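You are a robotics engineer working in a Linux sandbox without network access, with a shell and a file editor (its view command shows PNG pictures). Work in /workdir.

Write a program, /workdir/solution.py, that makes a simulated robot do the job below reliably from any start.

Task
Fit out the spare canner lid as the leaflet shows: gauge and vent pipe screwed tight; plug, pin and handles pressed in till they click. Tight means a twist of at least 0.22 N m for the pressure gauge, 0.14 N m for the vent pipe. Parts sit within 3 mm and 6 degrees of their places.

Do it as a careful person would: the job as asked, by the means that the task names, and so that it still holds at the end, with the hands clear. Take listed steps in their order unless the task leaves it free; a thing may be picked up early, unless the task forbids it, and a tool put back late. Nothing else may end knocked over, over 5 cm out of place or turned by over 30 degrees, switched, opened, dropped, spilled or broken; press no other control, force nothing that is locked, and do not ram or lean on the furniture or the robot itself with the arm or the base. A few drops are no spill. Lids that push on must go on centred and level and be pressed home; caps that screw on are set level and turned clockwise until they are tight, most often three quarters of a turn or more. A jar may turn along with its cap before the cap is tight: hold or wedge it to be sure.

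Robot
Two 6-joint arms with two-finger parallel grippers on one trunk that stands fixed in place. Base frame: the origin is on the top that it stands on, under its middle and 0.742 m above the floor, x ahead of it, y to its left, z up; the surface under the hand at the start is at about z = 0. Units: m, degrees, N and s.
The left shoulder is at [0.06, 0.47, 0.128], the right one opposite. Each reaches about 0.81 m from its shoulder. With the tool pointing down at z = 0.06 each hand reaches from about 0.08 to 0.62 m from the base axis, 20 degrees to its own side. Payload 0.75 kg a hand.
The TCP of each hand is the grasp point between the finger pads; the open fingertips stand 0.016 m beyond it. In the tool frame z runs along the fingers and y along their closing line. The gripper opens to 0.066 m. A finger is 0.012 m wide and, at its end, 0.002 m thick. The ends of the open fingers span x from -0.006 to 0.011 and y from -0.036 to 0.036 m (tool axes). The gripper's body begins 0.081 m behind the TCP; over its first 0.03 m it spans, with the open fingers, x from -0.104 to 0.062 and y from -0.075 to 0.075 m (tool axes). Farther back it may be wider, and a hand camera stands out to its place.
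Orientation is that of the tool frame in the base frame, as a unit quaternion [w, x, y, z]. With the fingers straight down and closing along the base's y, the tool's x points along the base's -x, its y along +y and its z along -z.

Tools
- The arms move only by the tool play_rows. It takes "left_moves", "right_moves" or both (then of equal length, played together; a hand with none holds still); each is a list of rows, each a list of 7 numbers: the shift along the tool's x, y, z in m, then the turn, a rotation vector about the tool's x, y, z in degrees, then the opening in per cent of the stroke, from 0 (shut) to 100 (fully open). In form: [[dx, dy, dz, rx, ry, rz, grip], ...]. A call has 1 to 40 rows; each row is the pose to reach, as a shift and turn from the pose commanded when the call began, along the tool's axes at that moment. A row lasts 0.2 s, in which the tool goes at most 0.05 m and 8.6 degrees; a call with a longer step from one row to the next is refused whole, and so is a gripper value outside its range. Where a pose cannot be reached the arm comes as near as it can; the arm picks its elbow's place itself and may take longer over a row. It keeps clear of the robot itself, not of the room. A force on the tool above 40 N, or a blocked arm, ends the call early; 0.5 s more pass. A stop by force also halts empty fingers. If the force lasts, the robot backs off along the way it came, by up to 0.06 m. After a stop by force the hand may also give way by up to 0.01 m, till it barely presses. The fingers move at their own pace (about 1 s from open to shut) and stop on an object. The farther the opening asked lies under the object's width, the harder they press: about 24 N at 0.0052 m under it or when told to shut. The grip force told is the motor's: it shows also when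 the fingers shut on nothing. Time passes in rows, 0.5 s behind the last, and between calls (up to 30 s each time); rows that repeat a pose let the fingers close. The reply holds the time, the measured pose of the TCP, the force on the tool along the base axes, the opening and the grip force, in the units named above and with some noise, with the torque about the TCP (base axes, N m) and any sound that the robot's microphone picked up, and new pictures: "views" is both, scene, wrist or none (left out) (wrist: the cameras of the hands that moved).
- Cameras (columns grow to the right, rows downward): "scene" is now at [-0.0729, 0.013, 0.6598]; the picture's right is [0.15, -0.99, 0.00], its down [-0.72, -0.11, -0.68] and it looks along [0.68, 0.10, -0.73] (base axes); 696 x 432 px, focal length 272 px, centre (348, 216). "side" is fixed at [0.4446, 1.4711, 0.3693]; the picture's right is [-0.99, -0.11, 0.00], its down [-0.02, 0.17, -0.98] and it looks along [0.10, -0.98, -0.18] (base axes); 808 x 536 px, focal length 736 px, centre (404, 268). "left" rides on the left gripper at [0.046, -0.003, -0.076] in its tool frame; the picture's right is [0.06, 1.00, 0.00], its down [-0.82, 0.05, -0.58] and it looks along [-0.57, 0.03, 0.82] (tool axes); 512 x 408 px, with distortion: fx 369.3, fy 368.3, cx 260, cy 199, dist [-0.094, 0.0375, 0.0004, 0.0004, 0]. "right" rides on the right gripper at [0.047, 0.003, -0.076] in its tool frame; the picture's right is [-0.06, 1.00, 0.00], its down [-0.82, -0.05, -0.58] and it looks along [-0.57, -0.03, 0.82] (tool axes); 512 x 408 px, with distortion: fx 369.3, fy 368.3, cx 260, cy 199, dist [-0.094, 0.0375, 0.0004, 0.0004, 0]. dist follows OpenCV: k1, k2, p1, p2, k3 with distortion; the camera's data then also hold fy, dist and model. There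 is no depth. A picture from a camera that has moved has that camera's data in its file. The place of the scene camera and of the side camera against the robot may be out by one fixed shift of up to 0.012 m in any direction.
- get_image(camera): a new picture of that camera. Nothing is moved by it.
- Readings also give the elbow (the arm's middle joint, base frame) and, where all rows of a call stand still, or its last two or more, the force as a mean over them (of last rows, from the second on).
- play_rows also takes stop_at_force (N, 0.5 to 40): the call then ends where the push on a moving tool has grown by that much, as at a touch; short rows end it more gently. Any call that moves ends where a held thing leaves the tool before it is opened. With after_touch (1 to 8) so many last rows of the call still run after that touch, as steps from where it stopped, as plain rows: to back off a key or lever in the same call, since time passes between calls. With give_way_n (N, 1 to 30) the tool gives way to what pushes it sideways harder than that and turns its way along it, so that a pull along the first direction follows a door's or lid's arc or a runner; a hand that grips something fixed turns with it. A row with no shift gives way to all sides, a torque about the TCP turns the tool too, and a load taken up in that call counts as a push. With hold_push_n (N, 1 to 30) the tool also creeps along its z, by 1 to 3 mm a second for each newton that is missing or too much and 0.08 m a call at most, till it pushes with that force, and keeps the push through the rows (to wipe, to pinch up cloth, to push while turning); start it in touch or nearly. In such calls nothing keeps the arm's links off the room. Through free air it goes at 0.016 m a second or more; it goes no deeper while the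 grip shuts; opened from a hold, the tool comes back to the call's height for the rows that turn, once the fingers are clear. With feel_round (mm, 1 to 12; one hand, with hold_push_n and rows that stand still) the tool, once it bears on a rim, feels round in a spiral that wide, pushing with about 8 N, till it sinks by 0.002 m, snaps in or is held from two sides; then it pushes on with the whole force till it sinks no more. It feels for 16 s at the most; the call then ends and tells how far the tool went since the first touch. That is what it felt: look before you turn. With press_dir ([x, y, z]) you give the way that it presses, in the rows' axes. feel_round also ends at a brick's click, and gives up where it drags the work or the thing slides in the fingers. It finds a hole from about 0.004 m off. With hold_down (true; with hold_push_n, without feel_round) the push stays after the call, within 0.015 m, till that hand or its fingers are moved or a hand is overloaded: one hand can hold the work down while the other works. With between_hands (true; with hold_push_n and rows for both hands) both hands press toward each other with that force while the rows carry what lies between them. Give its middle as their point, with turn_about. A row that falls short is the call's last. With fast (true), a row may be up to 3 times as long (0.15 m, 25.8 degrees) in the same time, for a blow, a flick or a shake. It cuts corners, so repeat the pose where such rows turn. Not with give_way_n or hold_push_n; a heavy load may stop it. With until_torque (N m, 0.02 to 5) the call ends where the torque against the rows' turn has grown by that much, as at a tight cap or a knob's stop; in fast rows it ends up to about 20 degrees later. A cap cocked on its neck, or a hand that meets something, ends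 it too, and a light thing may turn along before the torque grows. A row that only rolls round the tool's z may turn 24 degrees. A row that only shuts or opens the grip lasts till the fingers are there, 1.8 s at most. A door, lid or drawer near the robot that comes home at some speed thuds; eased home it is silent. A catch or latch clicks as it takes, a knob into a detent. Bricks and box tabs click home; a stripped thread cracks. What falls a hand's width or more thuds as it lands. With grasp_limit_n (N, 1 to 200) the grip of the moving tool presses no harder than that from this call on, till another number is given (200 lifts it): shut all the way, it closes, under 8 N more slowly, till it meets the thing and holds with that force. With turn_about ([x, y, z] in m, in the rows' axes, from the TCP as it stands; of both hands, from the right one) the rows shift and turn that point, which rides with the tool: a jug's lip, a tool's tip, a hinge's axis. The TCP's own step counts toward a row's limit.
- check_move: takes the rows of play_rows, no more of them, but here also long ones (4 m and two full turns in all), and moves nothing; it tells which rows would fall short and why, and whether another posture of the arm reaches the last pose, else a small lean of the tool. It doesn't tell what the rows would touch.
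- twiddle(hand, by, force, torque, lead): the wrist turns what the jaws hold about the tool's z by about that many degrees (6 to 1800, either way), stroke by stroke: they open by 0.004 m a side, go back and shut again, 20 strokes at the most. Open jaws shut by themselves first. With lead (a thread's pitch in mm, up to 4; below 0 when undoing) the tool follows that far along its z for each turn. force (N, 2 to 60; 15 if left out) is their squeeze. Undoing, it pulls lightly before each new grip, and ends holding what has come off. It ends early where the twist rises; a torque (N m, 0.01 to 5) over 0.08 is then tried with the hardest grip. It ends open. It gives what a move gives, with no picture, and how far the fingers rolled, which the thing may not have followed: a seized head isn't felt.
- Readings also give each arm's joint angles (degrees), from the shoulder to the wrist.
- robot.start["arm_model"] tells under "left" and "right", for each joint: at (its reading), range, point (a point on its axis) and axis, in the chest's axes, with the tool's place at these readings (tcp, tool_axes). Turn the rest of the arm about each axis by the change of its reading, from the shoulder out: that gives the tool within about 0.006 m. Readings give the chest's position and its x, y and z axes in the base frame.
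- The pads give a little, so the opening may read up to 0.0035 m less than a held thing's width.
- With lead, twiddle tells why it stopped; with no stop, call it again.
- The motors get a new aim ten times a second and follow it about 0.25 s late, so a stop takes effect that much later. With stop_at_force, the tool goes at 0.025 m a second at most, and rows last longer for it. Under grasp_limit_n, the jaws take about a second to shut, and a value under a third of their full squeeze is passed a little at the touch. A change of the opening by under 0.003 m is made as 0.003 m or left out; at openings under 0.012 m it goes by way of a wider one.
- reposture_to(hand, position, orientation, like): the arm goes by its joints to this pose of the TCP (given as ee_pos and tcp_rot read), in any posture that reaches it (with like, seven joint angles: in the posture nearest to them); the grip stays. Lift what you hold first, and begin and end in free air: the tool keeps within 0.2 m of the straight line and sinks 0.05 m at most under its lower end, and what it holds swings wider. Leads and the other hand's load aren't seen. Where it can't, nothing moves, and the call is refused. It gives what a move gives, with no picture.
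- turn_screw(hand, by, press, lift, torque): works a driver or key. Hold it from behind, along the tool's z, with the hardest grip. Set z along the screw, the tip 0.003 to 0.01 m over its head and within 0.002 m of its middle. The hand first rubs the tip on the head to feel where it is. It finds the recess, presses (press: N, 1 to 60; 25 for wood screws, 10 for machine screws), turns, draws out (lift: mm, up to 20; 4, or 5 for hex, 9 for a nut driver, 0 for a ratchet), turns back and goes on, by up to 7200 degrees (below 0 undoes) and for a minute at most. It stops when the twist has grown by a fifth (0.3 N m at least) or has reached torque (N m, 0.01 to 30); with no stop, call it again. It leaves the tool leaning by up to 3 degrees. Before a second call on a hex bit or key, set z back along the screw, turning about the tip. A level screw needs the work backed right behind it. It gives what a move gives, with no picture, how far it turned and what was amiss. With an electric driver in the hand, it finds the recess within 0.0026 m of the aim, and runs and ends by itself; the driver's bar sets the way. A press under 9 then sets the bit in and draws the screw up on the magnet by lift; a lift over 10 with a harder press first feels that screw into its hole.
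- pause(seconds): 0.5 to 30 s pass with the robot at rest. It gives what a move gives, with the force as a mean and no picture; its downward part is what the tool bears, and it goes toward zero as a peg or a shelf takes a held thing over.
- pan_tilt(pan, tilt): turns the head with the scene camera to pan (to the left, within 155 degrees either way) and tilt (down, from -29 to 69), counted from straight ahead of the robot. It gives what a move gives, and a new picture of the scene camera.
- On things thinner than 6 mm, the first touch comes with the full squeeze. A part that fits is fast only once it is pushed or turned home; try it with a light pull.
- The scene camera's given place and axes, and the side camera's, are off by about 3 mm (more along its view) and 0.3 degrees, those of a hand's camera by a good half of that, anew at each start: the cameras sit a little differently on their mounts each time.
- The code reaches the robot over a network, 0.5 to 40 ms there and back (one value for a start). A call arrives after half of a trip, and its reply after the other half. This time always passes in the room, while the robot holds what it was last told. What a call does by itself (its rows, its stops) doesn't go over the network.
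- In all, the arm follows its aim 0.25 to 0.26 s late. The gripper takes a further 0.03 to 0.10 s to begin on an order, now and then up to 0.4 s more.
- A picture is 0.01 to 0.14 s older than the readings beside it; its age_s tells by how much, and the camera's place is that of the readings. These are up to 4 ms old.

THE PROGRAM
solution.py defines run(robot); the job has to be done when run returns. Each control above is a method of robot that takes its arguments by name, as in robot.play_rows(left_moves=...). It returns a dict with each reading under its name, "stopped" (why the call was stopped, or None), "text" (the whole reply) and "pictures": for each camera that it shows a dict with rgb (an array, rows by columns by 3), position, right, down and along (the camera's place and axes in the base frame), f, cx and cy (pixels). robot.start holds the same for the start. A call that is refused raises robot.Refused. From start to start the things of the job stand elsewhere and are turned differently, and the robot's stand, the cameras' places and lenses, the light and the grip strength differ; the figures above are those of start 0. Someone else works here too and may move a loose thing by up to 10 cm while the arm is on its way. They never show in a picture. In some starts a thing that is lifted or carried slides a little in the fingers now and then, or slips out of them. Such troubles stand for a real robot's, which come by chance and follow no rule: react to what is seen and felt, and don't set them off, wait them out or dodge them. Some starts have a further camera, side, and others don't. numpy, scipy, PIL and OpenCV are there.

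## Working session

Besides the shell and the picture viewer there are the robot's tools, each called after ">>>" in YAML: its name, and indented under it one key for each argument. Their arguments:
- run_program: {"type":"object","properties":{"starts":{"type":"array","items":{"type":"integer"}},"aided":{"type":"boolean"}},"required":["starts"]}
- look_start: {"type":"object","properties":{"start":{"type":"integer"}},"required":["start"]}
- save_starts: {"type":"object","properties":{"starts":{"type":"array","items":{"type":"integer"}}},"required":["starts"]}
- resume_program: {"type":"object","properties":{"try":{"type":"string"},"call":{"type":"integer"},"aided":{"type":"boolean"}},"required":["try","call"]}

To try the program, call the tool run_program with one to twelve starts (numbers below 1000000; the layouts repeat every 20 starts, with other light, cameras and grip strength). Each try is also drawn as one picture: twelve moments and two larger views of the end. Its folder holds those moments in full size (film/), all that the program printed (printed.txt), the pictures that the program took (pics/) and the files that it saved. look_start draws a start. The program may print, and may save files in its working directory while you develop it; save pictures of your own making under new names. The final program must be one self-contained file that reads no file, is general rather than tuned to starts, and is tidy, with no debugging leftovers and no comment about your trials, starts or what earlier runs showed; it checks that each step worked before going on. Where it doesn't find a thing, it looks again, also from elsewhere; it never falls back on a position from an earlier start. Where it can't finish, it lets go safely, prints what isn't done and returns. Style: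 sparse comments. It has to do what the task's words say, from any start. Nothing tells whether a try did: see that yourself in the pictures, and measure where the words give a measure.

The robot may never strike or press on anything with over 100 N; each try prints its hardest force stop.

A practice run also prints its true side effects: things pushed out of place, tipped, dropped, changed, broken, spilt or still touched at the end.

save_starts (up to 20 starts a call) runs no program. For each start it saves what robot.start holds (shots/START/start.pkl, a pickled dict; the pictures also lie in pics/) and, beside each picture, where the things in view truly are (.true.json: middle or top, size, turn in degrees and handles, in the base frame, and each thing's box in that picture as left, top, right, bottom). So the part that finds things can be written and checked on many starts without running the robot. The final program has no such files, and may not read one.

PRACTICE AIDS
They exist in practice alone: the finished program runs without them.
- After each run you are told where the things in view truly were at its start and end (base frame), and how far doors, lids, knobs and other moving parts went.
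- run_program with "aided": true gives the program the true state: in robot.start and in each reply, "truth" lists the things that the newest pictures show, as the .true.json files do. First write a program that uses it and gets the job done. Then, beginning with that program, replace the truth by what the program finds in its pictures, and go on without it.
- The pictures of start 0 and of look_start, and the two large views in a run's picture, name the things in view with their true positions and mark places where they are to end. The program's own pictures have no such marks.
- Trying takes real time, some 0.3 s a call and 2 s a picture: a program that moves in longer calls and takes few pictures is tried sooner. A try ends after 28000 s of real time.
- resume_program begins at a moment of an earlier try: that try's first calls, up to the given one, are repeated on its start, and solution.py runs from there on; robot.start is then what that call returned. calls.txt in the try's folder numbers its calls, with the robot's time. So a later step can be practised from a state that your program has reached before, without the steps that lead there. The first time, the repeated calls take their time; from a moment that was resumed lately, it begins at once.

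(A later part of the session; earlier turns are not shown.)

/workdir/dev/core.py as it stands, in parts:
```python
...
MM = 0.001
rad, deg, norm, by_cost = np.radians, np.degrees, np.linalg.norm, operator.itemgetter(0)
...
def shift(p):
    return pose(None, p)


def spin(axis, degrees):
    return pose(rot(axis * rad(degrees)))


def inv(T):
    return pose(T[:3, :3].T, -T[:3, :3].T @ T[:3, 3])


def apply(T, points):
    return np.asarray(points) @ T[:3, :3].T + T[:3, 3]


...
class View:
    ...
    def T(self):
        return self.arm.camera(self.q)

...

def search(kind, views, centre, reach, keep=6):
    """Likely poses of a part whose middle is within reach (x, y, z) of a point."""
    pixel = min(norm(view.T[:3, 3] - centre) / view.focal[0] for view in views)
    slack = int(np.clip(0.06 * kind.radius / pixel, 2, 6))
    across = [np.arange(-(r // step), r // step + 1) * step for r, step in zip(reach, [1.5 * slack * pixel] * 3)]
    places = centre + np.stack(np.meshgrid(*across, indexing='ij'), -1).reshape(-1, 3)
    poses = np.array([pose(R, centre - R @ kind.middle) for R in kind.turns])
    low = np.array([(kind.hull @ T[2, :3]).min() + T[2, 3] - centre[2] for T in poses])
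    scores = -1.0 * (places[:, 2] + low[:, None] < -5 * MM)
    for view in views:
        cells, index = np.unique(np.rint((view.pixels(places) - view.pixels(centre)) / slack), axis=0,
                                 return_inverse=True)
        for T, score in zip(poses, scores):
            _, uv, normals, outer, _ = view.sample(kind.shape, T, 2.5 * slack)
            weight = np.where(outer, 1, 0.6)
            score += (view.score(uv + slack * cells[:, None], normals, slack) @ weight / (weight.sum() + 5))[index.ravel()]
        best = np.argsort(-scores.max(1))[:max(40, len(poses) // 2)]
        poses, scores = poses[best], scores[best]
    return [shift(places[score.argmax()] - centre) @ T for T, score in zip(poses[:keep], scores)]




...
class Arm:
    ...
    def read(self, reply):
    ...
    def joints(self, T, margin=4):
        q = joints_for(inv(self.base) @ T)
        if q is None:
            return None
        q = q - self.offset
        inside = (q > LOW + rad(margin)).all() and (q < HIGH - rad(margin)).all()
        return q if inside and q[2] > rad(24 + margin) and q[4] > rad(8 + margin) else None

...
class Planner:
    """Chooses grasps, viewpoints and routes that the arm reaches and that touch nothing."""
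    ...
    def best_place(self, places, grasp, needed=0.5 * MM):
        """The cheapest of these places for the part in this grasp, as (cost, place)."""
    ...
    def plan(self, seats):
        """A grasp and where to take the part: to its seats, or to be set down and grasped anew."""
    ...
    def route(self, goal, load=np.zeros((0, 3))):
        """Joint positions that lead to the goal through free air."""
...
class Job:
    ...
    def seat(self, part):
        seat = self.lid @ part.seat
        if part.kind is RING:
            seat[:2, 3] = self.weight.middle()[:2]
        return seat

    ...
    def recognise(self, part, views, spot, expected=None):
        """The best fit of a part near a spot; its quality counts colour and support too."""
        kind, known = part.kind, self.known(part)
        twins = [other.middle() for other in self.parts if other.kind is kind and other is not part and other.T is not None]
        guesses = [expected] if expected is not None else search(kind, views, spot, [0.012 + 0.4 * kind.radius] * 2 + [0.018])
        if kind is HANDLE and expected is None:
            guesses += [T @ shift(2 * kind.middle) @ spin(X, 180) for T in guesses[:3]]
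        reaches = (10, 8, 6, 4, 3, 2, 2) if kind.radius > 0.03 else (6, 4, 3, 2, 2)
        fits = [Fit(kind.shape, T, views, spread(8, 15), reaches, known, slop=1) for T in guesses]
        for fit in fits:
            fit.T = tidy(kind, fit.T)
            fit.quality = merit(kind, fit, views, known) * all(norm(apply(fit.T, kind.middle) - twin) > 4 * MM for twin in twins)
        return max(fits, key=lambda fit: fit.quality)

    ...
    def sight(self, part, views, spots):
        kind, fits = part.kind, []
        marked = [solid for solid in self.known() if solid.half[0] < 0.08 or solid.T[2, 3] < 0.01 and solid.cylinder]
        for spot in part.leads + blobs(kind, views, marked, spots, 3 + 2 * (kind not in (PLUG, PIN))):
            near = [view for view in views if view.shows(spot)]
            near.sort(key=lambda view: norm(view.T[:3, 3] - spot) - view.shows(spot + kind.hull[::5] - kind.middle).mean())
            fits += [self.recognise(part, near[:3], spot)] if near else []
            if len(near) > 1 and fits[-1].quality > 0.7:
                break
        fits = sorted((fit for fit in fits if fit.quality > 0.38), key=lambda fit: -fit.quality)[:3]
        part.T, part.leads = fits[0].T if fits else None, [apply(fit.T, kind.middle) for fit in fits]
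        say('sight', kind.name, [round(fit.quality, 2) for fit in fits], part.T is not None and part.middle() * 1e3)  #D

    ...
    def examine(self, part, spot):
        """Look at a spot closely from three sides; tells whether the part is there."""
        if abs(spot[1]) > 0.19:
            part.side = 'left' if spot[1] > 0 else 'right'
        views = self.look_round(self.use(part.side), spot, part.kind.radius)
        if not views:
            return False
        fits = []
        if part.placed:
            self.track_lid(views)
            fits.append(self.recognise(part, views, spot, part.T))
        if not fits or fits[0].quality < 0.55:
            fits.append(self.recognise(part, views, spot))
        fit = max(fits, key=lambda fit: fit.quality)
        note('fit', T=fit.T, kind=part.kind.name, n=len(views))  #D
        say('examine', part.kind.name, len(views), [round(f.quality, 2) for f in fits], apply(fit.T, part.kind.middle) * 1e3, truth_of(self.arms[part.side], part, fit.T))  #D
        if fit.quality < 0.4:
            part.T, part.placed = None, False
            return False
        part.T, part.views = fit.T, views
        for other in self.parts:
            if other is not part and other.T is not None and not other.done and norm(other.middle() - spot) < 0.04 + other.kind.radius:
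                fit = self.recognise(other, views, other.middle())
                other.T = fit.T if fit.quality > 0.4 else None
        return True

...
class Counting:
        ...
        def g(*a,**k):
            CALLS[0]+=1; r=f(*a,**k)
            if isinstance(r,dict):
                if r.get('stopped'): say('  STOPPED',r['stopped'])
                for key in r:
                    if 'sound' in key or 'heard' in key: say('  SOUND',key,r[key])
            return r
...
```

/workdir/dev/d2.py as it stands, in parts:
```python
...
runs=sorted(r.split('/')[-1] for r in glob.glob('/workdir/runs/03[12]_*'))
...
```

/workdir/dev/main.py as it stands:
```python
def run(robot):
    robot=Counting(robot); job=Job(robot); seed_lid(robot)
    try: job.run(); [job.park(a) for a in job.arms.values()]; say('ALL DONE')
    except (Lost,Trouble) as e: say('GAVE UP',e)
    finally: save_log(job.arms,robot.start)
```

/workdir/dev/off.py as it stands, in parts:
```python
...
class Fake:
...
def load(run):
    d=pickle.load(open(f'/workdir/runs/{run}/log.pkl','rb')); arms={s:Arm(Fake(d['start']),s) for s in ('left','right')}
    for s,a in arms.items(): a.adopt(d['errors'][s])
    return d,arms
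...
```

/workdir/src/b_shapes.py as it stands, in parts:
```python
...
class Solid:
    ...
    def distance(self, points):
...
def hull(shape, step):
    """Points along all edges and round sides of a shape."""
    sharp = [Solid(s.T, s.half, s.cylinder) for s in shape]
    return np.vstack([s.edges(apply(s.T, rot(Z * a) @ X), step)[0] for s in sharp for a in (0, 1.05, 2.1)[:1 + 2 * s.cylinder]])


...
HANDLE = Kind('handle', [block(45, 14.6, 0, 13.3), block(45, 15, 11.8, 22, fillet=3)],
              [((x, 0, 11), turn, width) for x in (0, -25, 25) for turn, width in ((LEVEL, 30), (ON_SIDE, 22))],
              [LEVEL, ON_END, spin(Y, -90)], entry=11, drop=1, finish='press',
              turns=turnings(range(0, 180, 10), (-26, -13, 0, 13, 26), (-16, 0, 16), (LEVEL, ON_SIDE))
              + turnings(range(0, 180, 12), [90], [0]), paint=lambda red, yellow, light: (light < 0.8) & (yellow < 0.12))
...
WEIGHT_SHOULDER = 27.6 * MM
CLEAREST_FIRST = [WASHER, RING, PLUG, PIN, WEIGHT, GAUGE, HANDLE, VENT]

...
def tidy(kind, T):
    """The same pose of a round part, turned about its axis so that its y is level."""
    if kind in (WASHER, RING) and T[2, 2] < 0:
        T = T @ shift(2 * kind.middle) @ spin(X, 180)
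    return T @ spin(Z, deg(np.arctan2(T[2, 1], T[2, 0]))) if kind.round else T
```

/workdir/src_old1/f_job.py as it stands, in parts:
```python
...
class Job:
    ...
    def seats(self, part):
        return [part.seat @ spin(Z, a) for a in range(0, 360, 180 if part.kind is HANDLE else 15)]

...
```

View /workdir/view/a.png

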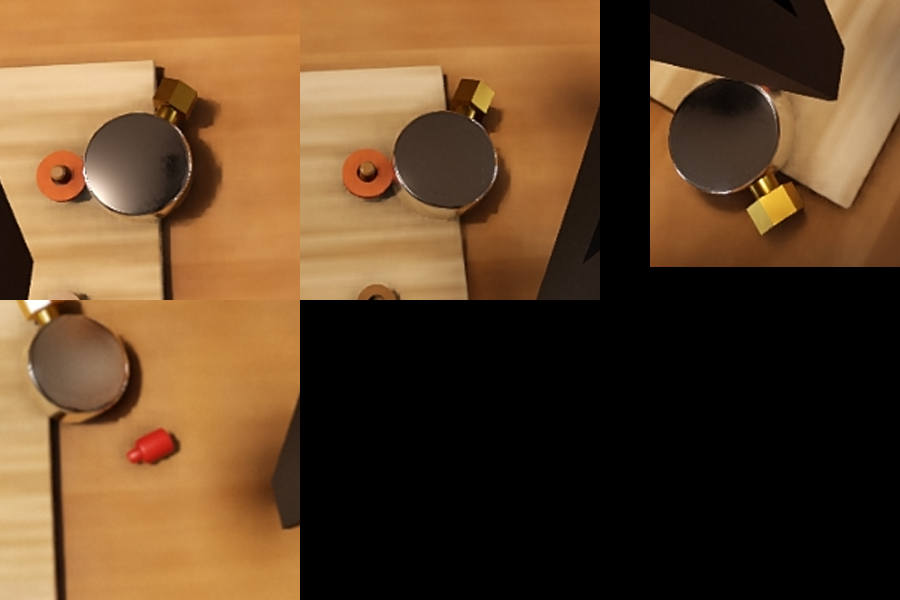

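```bash
cd /workdir; python3 - <<'E'
p='src/c_vision.py'; s=open(p).read()
s=s.replace('''def search(kind, views, centre, reach, keep=6):
    """Likely poses of a part whose middle is within reach (x, y, z) of a point."""
''','''def search(kind, views, centre, known, keep=6):
    """Likely poses of a part that rests on the table or the known solids, its middle near a point."""
    reach = [0.012 + 0.4 * kind.radius] * 2 + [0.018]
''')
s=s.replace('''    scores = -1.0 * (places[:, 2] + low[:, None] < -5 * MM)
''','''    afloat = np.min([places[:, 2]] + [solid.distance(places) for solid in known], 0) + low[:, None]
    scores = -1.0 * (places[:, 2] + low[:, None] < -5 * MM) - 30 * np.maximum(afloat - 4 * MM, 0)
''')
open(p,'w').write(s)
p='src/f_job.py'; s=open(p).read()
s=s.replace("search(kind, views, spot, [0.012 + 0.4 * kind.radius] * 2 + [0.018])","search(kind, views, spot, known)")
s=s.replace("[round(fit.quality, 2) for fit in fits]","np.array([fit.quality for fit in fits])").replace("[round(f.quality, 2) for f in fits]","np.array([f.quality for f in fits])")
open(p,'w').write(s)
E
sed -i 's/PIN, WEIGHT, GAUGE, HANDLE, VENT\]/PIN, WEIGHT, HANDLE, GAUGE, VENT]/' src/b_shapes.py; dev/mk.sh dev/main.py; cd dev; cat > p1.py <<'E'
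from off import *
import core
from d2 import runs
OUT={**pickle.load(open('/tmp/close0.pkl','rb')),**pickle.load(open('/tmp/close1.pkl','rb'))}
msg=[]; core.say=lambda *a: msg.append(a)
for run in runs[int(sys.argv[1])::2]:
    d,arms=load(run); job=Job(Fake(d['start'])); job.arms=arms; line=run[9:];t0=time.time(); del d
    for a in arms.values(): a.q=a.parking
    for k,p in enumerate(job.parts):
        if (run,k) in OUT:
            p.T=OUT[run,k][0]
            if p.kind is HANDLE and p.T[2,2]<-.5: p.T=p.T@shift(2*p.kind.middle)@spin(X,180)
            p.T=tidy(p.kind,p.T)
        else: p.T=shift(p.holder[0]-p.kind.middle)
    for p in job.parts:
        a=arms[p.side]; a.q=a.parking; seats=[shift(Z*p.kind.drop)@job.seat(p)@spin(Z,y) for y in range(0,360,180 if p.kind is HANDLE else 15)]
        line+=' |'+p.kind.name[:2]
        for step in range(3):
            try: g,places=Planner(job,a,p).plan(seats)
            except Trouble: line+=' NONE'; break
            c,place=Planner(job,a,p).best_place(places,g); a.gap=g.opening
            r1=Planner(job,a).route(a.joints(p.T@g.T@shift(-Z*.045))); a.q=a.joints(shift(Z*.035)@p.T@g.T); a.gap=g.width
            r2=Planner(job,a,p).route(a.joints(shift(Z*(p.kind.entry+.02))@place@g.T),apply(inv(g.T),p.kind.hull[::3]))
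            line+=' %.1f:%d%s%s'%(msg[-1][2],g.key[1],'' if r1 else 'R1','' if r2 else 'R2'); p.T=tidy(p.kind,place); a.q=a.parking
            if places is seats: break
        p.T=shift(-Z*p.kind.drop)@p.T if norm((p.T-seats[0])[:3,3])<.01 else job.seat(p)
    print(line,'%.0fs'%(time.time()-t0),flush=True)
E
export OMP_NUM_THREADS=1 OPENBLAS_NUM_THREADS=1; (timeout 560 python3 p1.py 0 > /tmp/o0 2>&1 &  timeout 560 python3 p1.py 1 > /tmp/o1 2>&1; wait); sort /tmp/o0 /tmp/o1
```

```text
21 |wa 0.6:0 |ga 3.3:75 |ve 2.9:-54 |we -0.2:0 |ri 0.5:0 |ri 0.8:0 |pl 0.3:0 |pi 4.0:-54 |ha 1.4:-25 |ha 2.1:0 52s
22 |wa 0.6:0 |ga 3.0:62 |ve 3.4:62 |we -0.2:0 |ri 0.5:0 |ri 0.8:0 |pl 0.3:0 |pi 4.4:-62R2 |ha 2.3:-12 |ha 0.4:0 38s
23 |wa 0.6:0 |ga 4.1:-62 |ve 0.4:0 |we -0.1:0 |ri 0.5:0 |ri 0.8:0 |pl 0.3:0 |pi 3.7:62R2 |ha 1.2:-12 |ha 0.3:0 39s
25 |wa 0.8:0 |ga 4.9:105 2.8:-47 |ve NONE |we -0.2:0 |ri 0.4:0 |ri 0.8:0 |pl 0.3:0 |pi 6.6:-90 3.4:47R2 |ha 1.7:-25 |ha 0.3:0 91s
26 |wa 0.6:0 |ga 3.5:62 |ve 3.4:47 |we -0.2:0 |ri 0.5:0 |ri 0.8:0 |pl 0.3:0 |pi 7.8:-130 3.5:47 |ha 1.6:-25 |ha 0.4:0 86s
27 |wa 0.6:0 |ga 3.2:62 |ve NONE |we -0.2:0 |ri 0.4:0 |ri 0.8:0 |pl 0.3:0 |pi 3.3:-54 |ha 1.1:-25 |ha 0.4:0 32s
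28 |wa 0.6:0 |ga 2.8:-47 |ve 2.6:54 |we 3.0:-62 |ri 0.5:0 |ri 0.8:0 |pl 0.3:0 |pi 3.2:54 |ha 6.6:150 2.5:-47R1 |ha 0.2:0 73s
29 |wa 0.6:0 |ga 3.0:-62 |ve 2.5:-54 |we 0.1:0 |ri 0.5:0 |ri 0.8:0 |pl 0.3:0 |pi 3.7:47 |ha 1.3:-25 |ha 0.3:0 43s
30 |wa 0.6:0 |ga 2.8:47 |ve 2.6:-47 |we -0.1:0 |ri 0.5:0 |ri 0.9:0 |pl 0.3:0 |pi 3.4:-62 |ha 1.1:-25 |ha 0.2:0 15s
31 |wa 0.6:0 |ga 6.2:130 2.9:-62 |ve 2.7:-54 |we 2.9:62 |ri 0.5:0 |ri 0.8:0 |pl 0.3:0 |pi 3.3:54R2 |ha 1.3:-25 |ha 0.2:0 23s
32 |wa 0.6:0 |ga 4.0:75 |ve 2.6:54 |we -0.2:0 |ri 0.5:0 |ri 0.8:0 |pl 0.3:0 |pi 3.2:54R2 |ha 1.2:-12 |ha 0.2:0 19s
33 |wa 0.6:0 |ga NONE |ve 3.6:-54 |we -0.2:0 |ri 0.5:0 |ri 0.8:0 |pl 1.9:33 |pi 4.0:75 |ha 1.5:-25 |ha 0.3:0 52s
34 |wa 0.6:0 |ga 3.3:47 |ve 0.5:0 |we 3.7:-62 |ri 0.5:0 |ri 0.8:0 |pl 0.3:0 |pi 9.2:150 3.8:54 |ha 1.4:-25 |ha 0.3:0 74s
35 |wa 0.6:0 |ga 2.7:54 |ve 2.3:40 |we 0.3:0 |ri 0.5:0 |ri 0.8:0 |pl 0.9:0 |pi 3.0:47 |ha 1.4:12 |ha NONE 37s
36 |wa 0.6:0 |ga 4.0:62 |ve 3.5:-54 |we -0.2:0 |ri 0.5:0 |ri 0.8:0 |pl 0.3:0 |pi 3.5:54 |ha 1.3:-25 |ha 0.4:0 37s
37 |wa 0.6:0 |ga 2.5:47 |ve 2.7:54 |we -0.2:0 |ri 0.5:0 |ri 0.8:0 |pl 0.3:0 |pi 8.3:-130 3.5:62 |ha 1.3:-25 |ha 0.3:0 61s
38 |wa 0.6:0 |ga 6.1:-130 2.8:-62 |ve 2.7:62 |we 2.9:-54 |ri 0.5:0 |ri 0.8:0 |pl 8.1:140 3.2:-62 |pi 3.5:54 |ha 1.4:-12 |ha 0.3:0 76s
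39 |wa 0.6:0 |ga NONE |ve 2.7:47 |we -0.2:0 |ri 0.5:0 |ri 0.8:0 |pl 0.3:0 |pi 3.2:54 |ha 1.4:-25 |ha 0.4:0 22s
40 |wa 0.6:0 |ga 2.7:54 |ve 2.6:47 |we -0.2:0 |ri 0.4:0 |ri 0.8:0 |pl 0.3:0 |pi 3.1:54 |ha 1.4:-25 |ha 0.2:0 17s
44 |wa 0.6:0 |ga 2.2:-40 |ve 4.0:75 |we -0.2:0 |ri 0.5:0 |ri 0.8:0 |pl 0.3:0 |pi 3.4:-33 |ha 1.4:-25 |ha 0.4:0 29s
```

```bash
cd /workdir && ls && wc -l src/*.py dev/*.py && cat src/a_math.py src/b_shapes.py
```

```text
dev
pics
runs
shots
solution.py
src
src_old1
start0
view
    93 src/a_math.py
   216 src/b_shapes.py
   276 src/c_vision.py
   257 src/d_arm.py
   231 src/e_plan.py
   448 src/f_job.py
    54 dev/ba.py
    34 dev/c1.py
    48 dev/c3.py
    28 dev/c4.py
    21 dev/c5.py
    28 dev/c6.py
    15 dev/c7.py
  1582 dev/core.py
    16 dev/crop.py
    21 dev/d1.py
    52 dev/d2.py
    10 dev/d3.py
    16 dev/d4.py
    15 dev/d5.py
    12 dev/d6.py
    31 dev/d7.py
     9 dev/d8.py
    19 dev/d9.py
    54 dev/dims.py
    31 dev/dims2.py
    11 dev/f1.py
    21 dev/f2.py
    49 dev/fg.py
    91 dev/g.py
    30 dev/k1.py
    24 dev/k2.py
    73 dev/kin.py
    42 dev/lib0.py
    61 dev/logger.py
    11 dev/m1.py
     5 dev/m2.py
     5 dev/main.py
    15 dev/mont.py
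    27 dev/off.py
    27 dev/p1.py
     4 dev/q.py
    11 dev/q2.py
    10 dev/q3.py
    44 dev/t1.py
    13 dev/t10.py
    12 dev/t11.py
    16 dev/t12.py
    13 dev/t13.py
    21 dev/t14.py
    14 dev/t2.py
     8 dev/t3.py
    19 dev/t4.py
    18 dev/t5.py
     9 dev/t6.py
    12 dev/t7.py
    11 dev/t8.py
     8 dev/t9.py
     7 dev/tr.py
     4 dev/v1.py
    12 dev/v2.py
     8 dev/v3.py
    14 dev/v4.py
     7 dev/v5.py
    13 dev/v6.py
    33 dev/x.py
  4450 total
"""Fit out the spare canner lid: washer, gauge, vent pipe, weight, rings, plug, pin, handles.

All poses are 4 x 4 matrices in the lid's frame (origin on the table under the lid's middle).
Both arms are calibrated against the lid with their own cameras; parts are found by fitting
edge models to the pictures.
"""
import copy
import itertools
import operator

import cv2
import numpy as np
from scipy.spatial.transform import Rotation

X, Y, Z = np.eye(3)
MM = 0.001
rad, deg, norm, by_cost = np.radians, np.degrees, np.linalg.norm, operator.itemgetter(0)


def rot(v):
    return cv2.Rodrigues(np.asarray(v, float))[0]


def rotvec(R):
    return Rotation.from_matrix(R).as_rotvec()


def pose(R=None, p=(0, 0, 0)):
    T = np.eye(4)
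    if R is not None:
        T[:3, :3] = R
    T[:3, 3] = p
    return T


def shift(p):
    return pose(None, p)


def spin(axis, degrees):
    return pose(rot(axis * rad(degrees)))


def inv(T):
    return pose(T[:3, :3].T, -T[:3, :3].T @ T[:3, 3])


def apply(T, points):
    return np.asarray(points) @ T[:3, :3].T + T[:3, 3]


def apply_all(poses, points):
    return points @ poses[:, :3, :3].transpose(0, 2, 1) + poses[:, None, :3, 3]


def twist(x):
    return pose(rot(x[3:]), x[:3])


def untwist(T):
    return np.r_[T[:3, 3], rotvec(T[:3, :3])]


def unit(v):
    return v / np.maximum(norm(v, axis=-1, keepdims=True), 1e-12)


def angle(a, b):
    return deg(np.arccos(np.clip(unit(a) @ unit(b), -1, 1)))


def turn_onto(a, b):
    return rot(unit(np.cross(a, b) + 1e-9 * np.roll(a, 1)) * rad(angle(a, b)))


def between(A, B, t):
    R = A[:3, :3] @ rot(t * rotvec(A[:3, :3].T @ B[:3, :3]))
    return pose(R, A[:3, 3] + t * (B - A)[:3, 3])


def spread(mm, degrees):
    """Information matrix of a pose known to so many mm and degrees (one value or three each)."""
    return np.diag(np.r_[np.ones(3) * mm * MM, np.ones(3) * rad(degrees)] ** -2.0)


class Trouble(Exception):
    """A step that did not work out, and may be tried again."""


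class Lost(Exception):
    """The job cannot go on."""


# ---------------------------------------------------------------- shapes

class Solid:
    """A box, or a cylinder along its own z that may have a bore; edges may be rounded off."""

    def __init__(self, T, half, cylinder, bore=0.0, fillet=0.0, drawn=(0, 1, 2)):
        self.T, self.back, self.half = T, inv(T), np.array(half, float)
        self.cylinder, self.bore, self.fillet, self.drawn = cylinder, bore, fillet, drawn

    def moved(self, T):
        return Solid(T @ self.T, self.half, self.cylinder, self.bore, self.fillet, self.drawn)

    def edges(self, eye, step):
        """Points and tangents of the sharp edges, and of the contours that the eye sees."""
        h, eye, found = self.half, apply(self.back, eye), []

        def add(points, tangents, first, second, fillet):
            tangents = np.broadcast_to(tangents, points.shape)
            if fillet:
                out = unit(np.cross(tangents, eye - points))
                a, b = (out * first).sum(1), (out * second).sum(1)
                points = points + fillet * (out * np.sign(a + b)[:, None] - first - second)
                points, tangents = points[a * b > 0], tangents[a * b > 0]
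            found.append((points, tangents))

        def line(centre, axis):
            n = max(1, round(2 * h[axis] / step))
            return centre + np.outer((np.arange(n) + 0.5) / n * 2 - 1, np.eye(3)[axis] * (h - self.fillet))

        if self.cylinder:
            for r in filter(None, (h[0], self.bore)):
                n = max(8, round(2 * np.pi * r / step))
                a = (np.arange(n) + 0.5) * 2 * np.pi / n
                out = np.c_[np.cos(a), np.sin(a), np.zeros(n)]
                for end in (-Z, Z):
                    add(r * out + end * h, out[:, [1, 0, 2]] * [-1, 1, 0], out, end, self.fillet * (r == h[0]))
            if norm(eye[:2]) > h[0]:
                for a in np.arctan2(eye[1], eye[0]) + np.arccos(h[0] / norm(eye[:2])) * np.array([-1, 1]):
                    add(line(h * [np.cos(a), np.sin(a), 0], 2), Z, X, Y, 0)
        else:
            for axis, u, v in itertools.product(self.drawn, (-1, 1), (-1, 1)):
                along, first, second = np.roll(np.diag([1.0, u, v]), axis, 1)
                add(line((first + second) * h, axis), along, first, second, self.fillet)
        points, tangents = map(np.vstack, zip(*found))
        return apply(self.T, points), tangents @ self.T[:3, :3].T

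    def crossing(self, points, eye):
        """Where the line from each point (0) to the eye (1) enters the solid, and if it does."""
        skin = 0.15 * MM + 0.3 * self.fillet
        p, h = apply(self.back, points), self.half - skin
        d = apply(self.back, eye) - p + 1e-12

        def in_circle(r):
            a, b = (d[:, :2] ** 2).sum(1), (p[:, :2] * d[:, :2]).sum(1)
            root = np.sqrt(np.maximum(b * b - a * ((p[:, :2] ** 2).sum(1) - r * r), 0))
            return (-b - root) / a, (-b + root) / a

        lo, hi = (-h * np.sign(d) - p) / d, (h * np.sign(d) - p) / d
        if self.cylinder:
            lo[:, :2], hi[:, :2] = (t[:, None] for t in in_circle(h[0]))
        lo, hi = lo.max(1), hi.min(1)
        if self.bore:
            start, end = in_circle(self.bore + skin)
            hi = np.where((start < hi) & (hi < end), start, hi)
        return hi, lo < hi

    def distance(self, points):
        p = np.abs(apply(self.back, points))
        if self.cylinder:
            d = np.stack([np.hypot(p[..., 0], p[..., 1]), p[..., 2]], -1) - self.half[1:]
        else:
            d = p - self.half
        return norm(np.maximum(d, 0), axis=-1) + np.minimum(d.max(-1), 0)


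def disc(r, z0, z1, x=0, y=0, bore=0, fillet=0, drawn=(2,)):
    half = np.array([r, r, (z1 - z0) / 2]) * MM
    return Solid(shift(np.array([x, y, (z0 + z1) / 2]) * MM), half, True, bore * MM, fillet * MM, drawn)


def block(hx, hy, z0, z1, x=0, y=0, fillet=0, drawn=(0, 1, 2)):
    half = np.array([hx, hy, (z1 - z0) / 2]) * MM
    return Solid(shift(np.array([x, y, (z0 + z1) / 2]) * MM), half, False, 0, fillet * MM, drawn)


def placed(shape, T):
    return [solid.moved(T) for solid in shape]


def covered(shape, points, eye):
    hidden = np.zeros(len(points), bool)
    for solid in shape:
        at, hit = solid.crossing(points, eye)
        hidden |= hit & (at > 0)
    return hidden


def outline(shape, eye, step):
    """The edges of a shape that the eye sees: points, tangents, and which lie on its silhouette."""
    points, tangents = map(np.vstack, zip(*(s.edges(eye, step) for s in shape if s.drawn)))
    hidden, inner = np.zeros((2, len(points)), bool)
    for solid in shape:
        at, hit = solid.crossing(points, eye)
        hidden |= hit & (at > 0)
        inner |= hit
    return points[~hidden], tangents[~hidden], ~inner[~hidden]


def hull(shape, step):
    """Points along all edges and round sides of a shape."""
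    sharp = [Solid(s.T, s.half, s.cylinder) for s in shape]
    return np.vstack([s.edges(apply(s.T, rot(Z * a) @ X), step)[0] for s in sharp for a in (0, 1.05, 2.1)[:1 + 2 * s.cylinder]])


def clearance(points, margins, shape):
    """How far the points stay clear of the table and of a shape, beyond their margins."""
    least = (points[..., 2] - margins).min()
    low, high = points.reshape(-1, 3).min(0), points.reshape(-1, 3).max(0)
    for solid in shape:
        centre, extent = solid.T[:3, 3], np.abs(solid.T[:3, :3]) @ solid.half
        if norm(np.maximum(np.maximum(low - centre, centre - high) - extent, 0)) - np.max(margins) < least:
            least = min(least, (solid.distance(points) - margins).min())
    return least


LID = [disc(135, 12, 26), disc(14, 53, 56.4), disc(4.2, 56.4, 71),
       disc(13, 53, 55.3, y=72), disc(3, 55.3, 65.5, y=72),
       disc(12, 53, 61.6, y=-72, bore=5.4), disc(9, 53, 61.6, x=-72, bore=3.9)]
for sign in (1, -1):
    LID += [block(29, 28, 21, 28.2, y=148 * sign), block(19.6, 2.7, 28.2, 40.2, y=160.4 * sign)]
LID += [disc(132 - 6.5 * k, 13, 31 + 5.45 * k, drawn=()) for k in range(5)]
BOARD = [block(160, 360, 0, 12, x=10)]
HOLDERS = [block(30, 3, 12, 20, x=25, y=y + aside) for y in (235, 320) for aside in (-12.5, 12.5)]
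HOLDERS += [disc(11, 12, 20, 30, -230), disc(10, 12, 20, 30, -310), disc(4.2, 12, 22, 100, -230),
            disc(9, 12, 20, 100, -310), disc(4.2, 20, 32, 100, -310), disc(3.2, 12, 20, 110, 235)]
LEAFLET = [block(80, 280, 0, 310, x=80).moved(shift((0.178, 0.22, 0)) @ spin(Y, 30)), block(100, 280, 0, 10, x=280, y=220)]


# ---------------------------------------------------------------- parts

class Kind:
    """A sort of part. Its origin is the middle of its underside, and z points up once it is fitted.

    It is let go at `drop` over its seat, and has to be brought in from `entry` over that (mm).
    A grip is a point, a turn (y is the closing line) and a width; paint tests a pixel's colour.
    """

    def __init__(self, name, shape, grips, rests, entry, drop, finish=None, torque=0.0, turns=None,
                 paint=lambda red, yellow, light: True):
        self.name, self.shape, self.finish, self.torque, self.paint = name, shape, finish, torque, paint
        self.entry, self.drop, self.round = entry * MM, drop * MM, turns is None
        self.hull = hull(shape, 5 * MM)
        self.middle = Z * self.hull[:, 2].max() / 2
        self.radius = norm(self.hull - self.middle, axis=1).max()
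        self.grips = [(shift(np.multiply(at, MM)) @ turn, width * MM) for at, turn, width in grips]
        self.rests = [shift(-Z * ((self.hull - self.middle) @ T[2, :3]).min()) @ T @ shift(-self.middle) for T in rests]
        self.alike = [spin(Z, a) for a in range(0, 360, 15 if self.round else 180)]
        self.turns = [T[:3, :3] for T in turns or (
            spin(Z, 137.5 * i) @ spin(Y, deg(np.arccos(1 - i / 110))) for i in np.arange(0.5, 220))]


def turnings(yaws, pitches, rolls, first=(np.eye(4),)):
    return [spin(Z, a) @ spin(Y, b) @ spin(X, c) @ T for a in yaws for b in pitches for c in rolls for T in first]


LEVEL, ON_SIDE, ON_END = np.eye(4), spin(X, 90), spin(Y, 90)
WASHER = Kind('washer', [disc(13.5, 0, 4, bore=5.5)], [((0, 0, 2), LEVEL, 27), ((0, 0, 3.6), LEVEL, 27)], [LEVEL],
              entry=12.1, drop=2.5, paint=lambda red, yellow, light: (red > 0.2) & (yellow > 0.08))
RING = Kind('ring', [disc(22.5, 0, 7, bore=14)], [((0, 0, 3.5), LEVEL, 45)], [LEVEL], entry=45, drop=1)
VENT = Kind('vent pipe', [disc(13.5, 0, 13.2, bore=4), disc(13.5, 11.8, 14.5, fillet=1.3), disc(3.9, 13, 40, fillet=1.2)],
            [((0, 0, 8), LEVEL, 27)], [LEVEL], entry=6.2, drop=4, finish='screw', torque=0.14)
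WEIGHT = Kind('weight', [disc(21, 0, 4.1, bore=7.3), disc(12.9, 4.1, 27.6, fillet=1.2),
                         disc(8, 25.6, 39, fillet=1), disc(10.7, 36.1, 50.2, fillet=3.2)],
              [((0, 0, 17), LEVEL, 26)], [LEVEL, spin(Y, 101)], entry=22, drop=0)
PLUG = Kind('plug', [disc(5.3, 0, 10, fillet=2.5), disc(11, 7.2, 19, fillet=1.7)], [((0, 0, 14), LEVEL, 22)],
            [LEVEL, ON_END], entry=6.2, drop=1, finish='press', paint=lambda red, yellow, light: yellow < -0.05)
PIN = Kind('pin', [disc(4, 0, 11, fillet=3), disc(7.45, 7.3, 25.2, fillet=1.9)], [((0, 0, 17), LEVEL, 15)],
           [ON_END], entry=6.3, drop=1, finish='press', paint=lambda red, yellow, light: (red > 0.28) & (yellow < 0.1))
HANDLE = Kind('handle', [block(45, 14.6, 0, 13.3), block(45, 15, 11.8, 22, fillet=3)],
              [((x, 0, 11), turn, width) for x in (0, -25, 25) for turn, width in ((LEVEL, 30), (ON_SIDE, 22))],
              [LEVEL, ON_END, spin(Y, -90)], entry=11, drop=1, finish='press',
              turns=turnings(range(0, 180, 10), (-26, -13, 0, 13, 26), (-16, 0, 16), (LEVEL, ON_SIDE))
              + turnings(range(0, 180, 12), [90], [0]), paint=lambda red, yellow, light: (light < 0.8) & (yellow < 0.12))
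GAUGE = Kind('gauge', [block(10, 5.77, 0, 14.1, drawn=(1, 2)).moved(spin(Z, a)) for a in (0, 60, 120)]
             + [disc(5.9, 14.1, 23.2), disc(27.9, -11.2, 11.2, fillet=1.8).moved(shift(Z * 50 * MM) @ ON_SIDE)],
             [((0, 0, 50), spin(Z, 90), 56), ((0, 0, 58), LEVEL, 22.4)], [ON_SIDE],
             entry=6.6, drop=4, finish='screw', torque=0.22,
             turns=turnings(range(0, 360, 12), (-14, 0, 14), (76, 90, 104)) + turnings(range(0, 180, 12), [0], [0]))
WEIGHT_SHOULDER = 27.6 * MM
CLEAREST_FIRST = [WASHER, RING, PLUG, PIN, WEIGHT, HANDLE, GAUGE, VENT]


class Part:
    """One part: its seat on the lid, the holder where it is kept, and what is known of it so far."""

    def __init__(self, kind, side, seat, holder=None):
        self.kind, self.side, self.seat = kind, side, shift(np.multiply(seat, MM))
        self.holder = [np.multiply(holder, MM)] if holder else []
        self.T, self.in_hand, self.grasp, self.taken_at = None, None, None, None
        self.leads, self.views, self.tried, self.clicks = [], [], [], 0
        self.placed = self.caught = self.done = False

    def middle(self):
        return apply(self.T, self.kind.middle)

    def solids(self):
        return [] if self.T is None else placed(self.kind.shape, self.T)


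def tidy(kind, T):
    """The same pose of a round part, turned about its axis so that its y is level."""
    if kind in (WASHER, RING) and T[2, 2] < 0:
        T = T @ shift(2 * kind.middle) @ spin(X, 180)
    return T @ spin(Z, deg(np.arctan2(T[2, 1], T[2, 0]))) if kind.round else T
```

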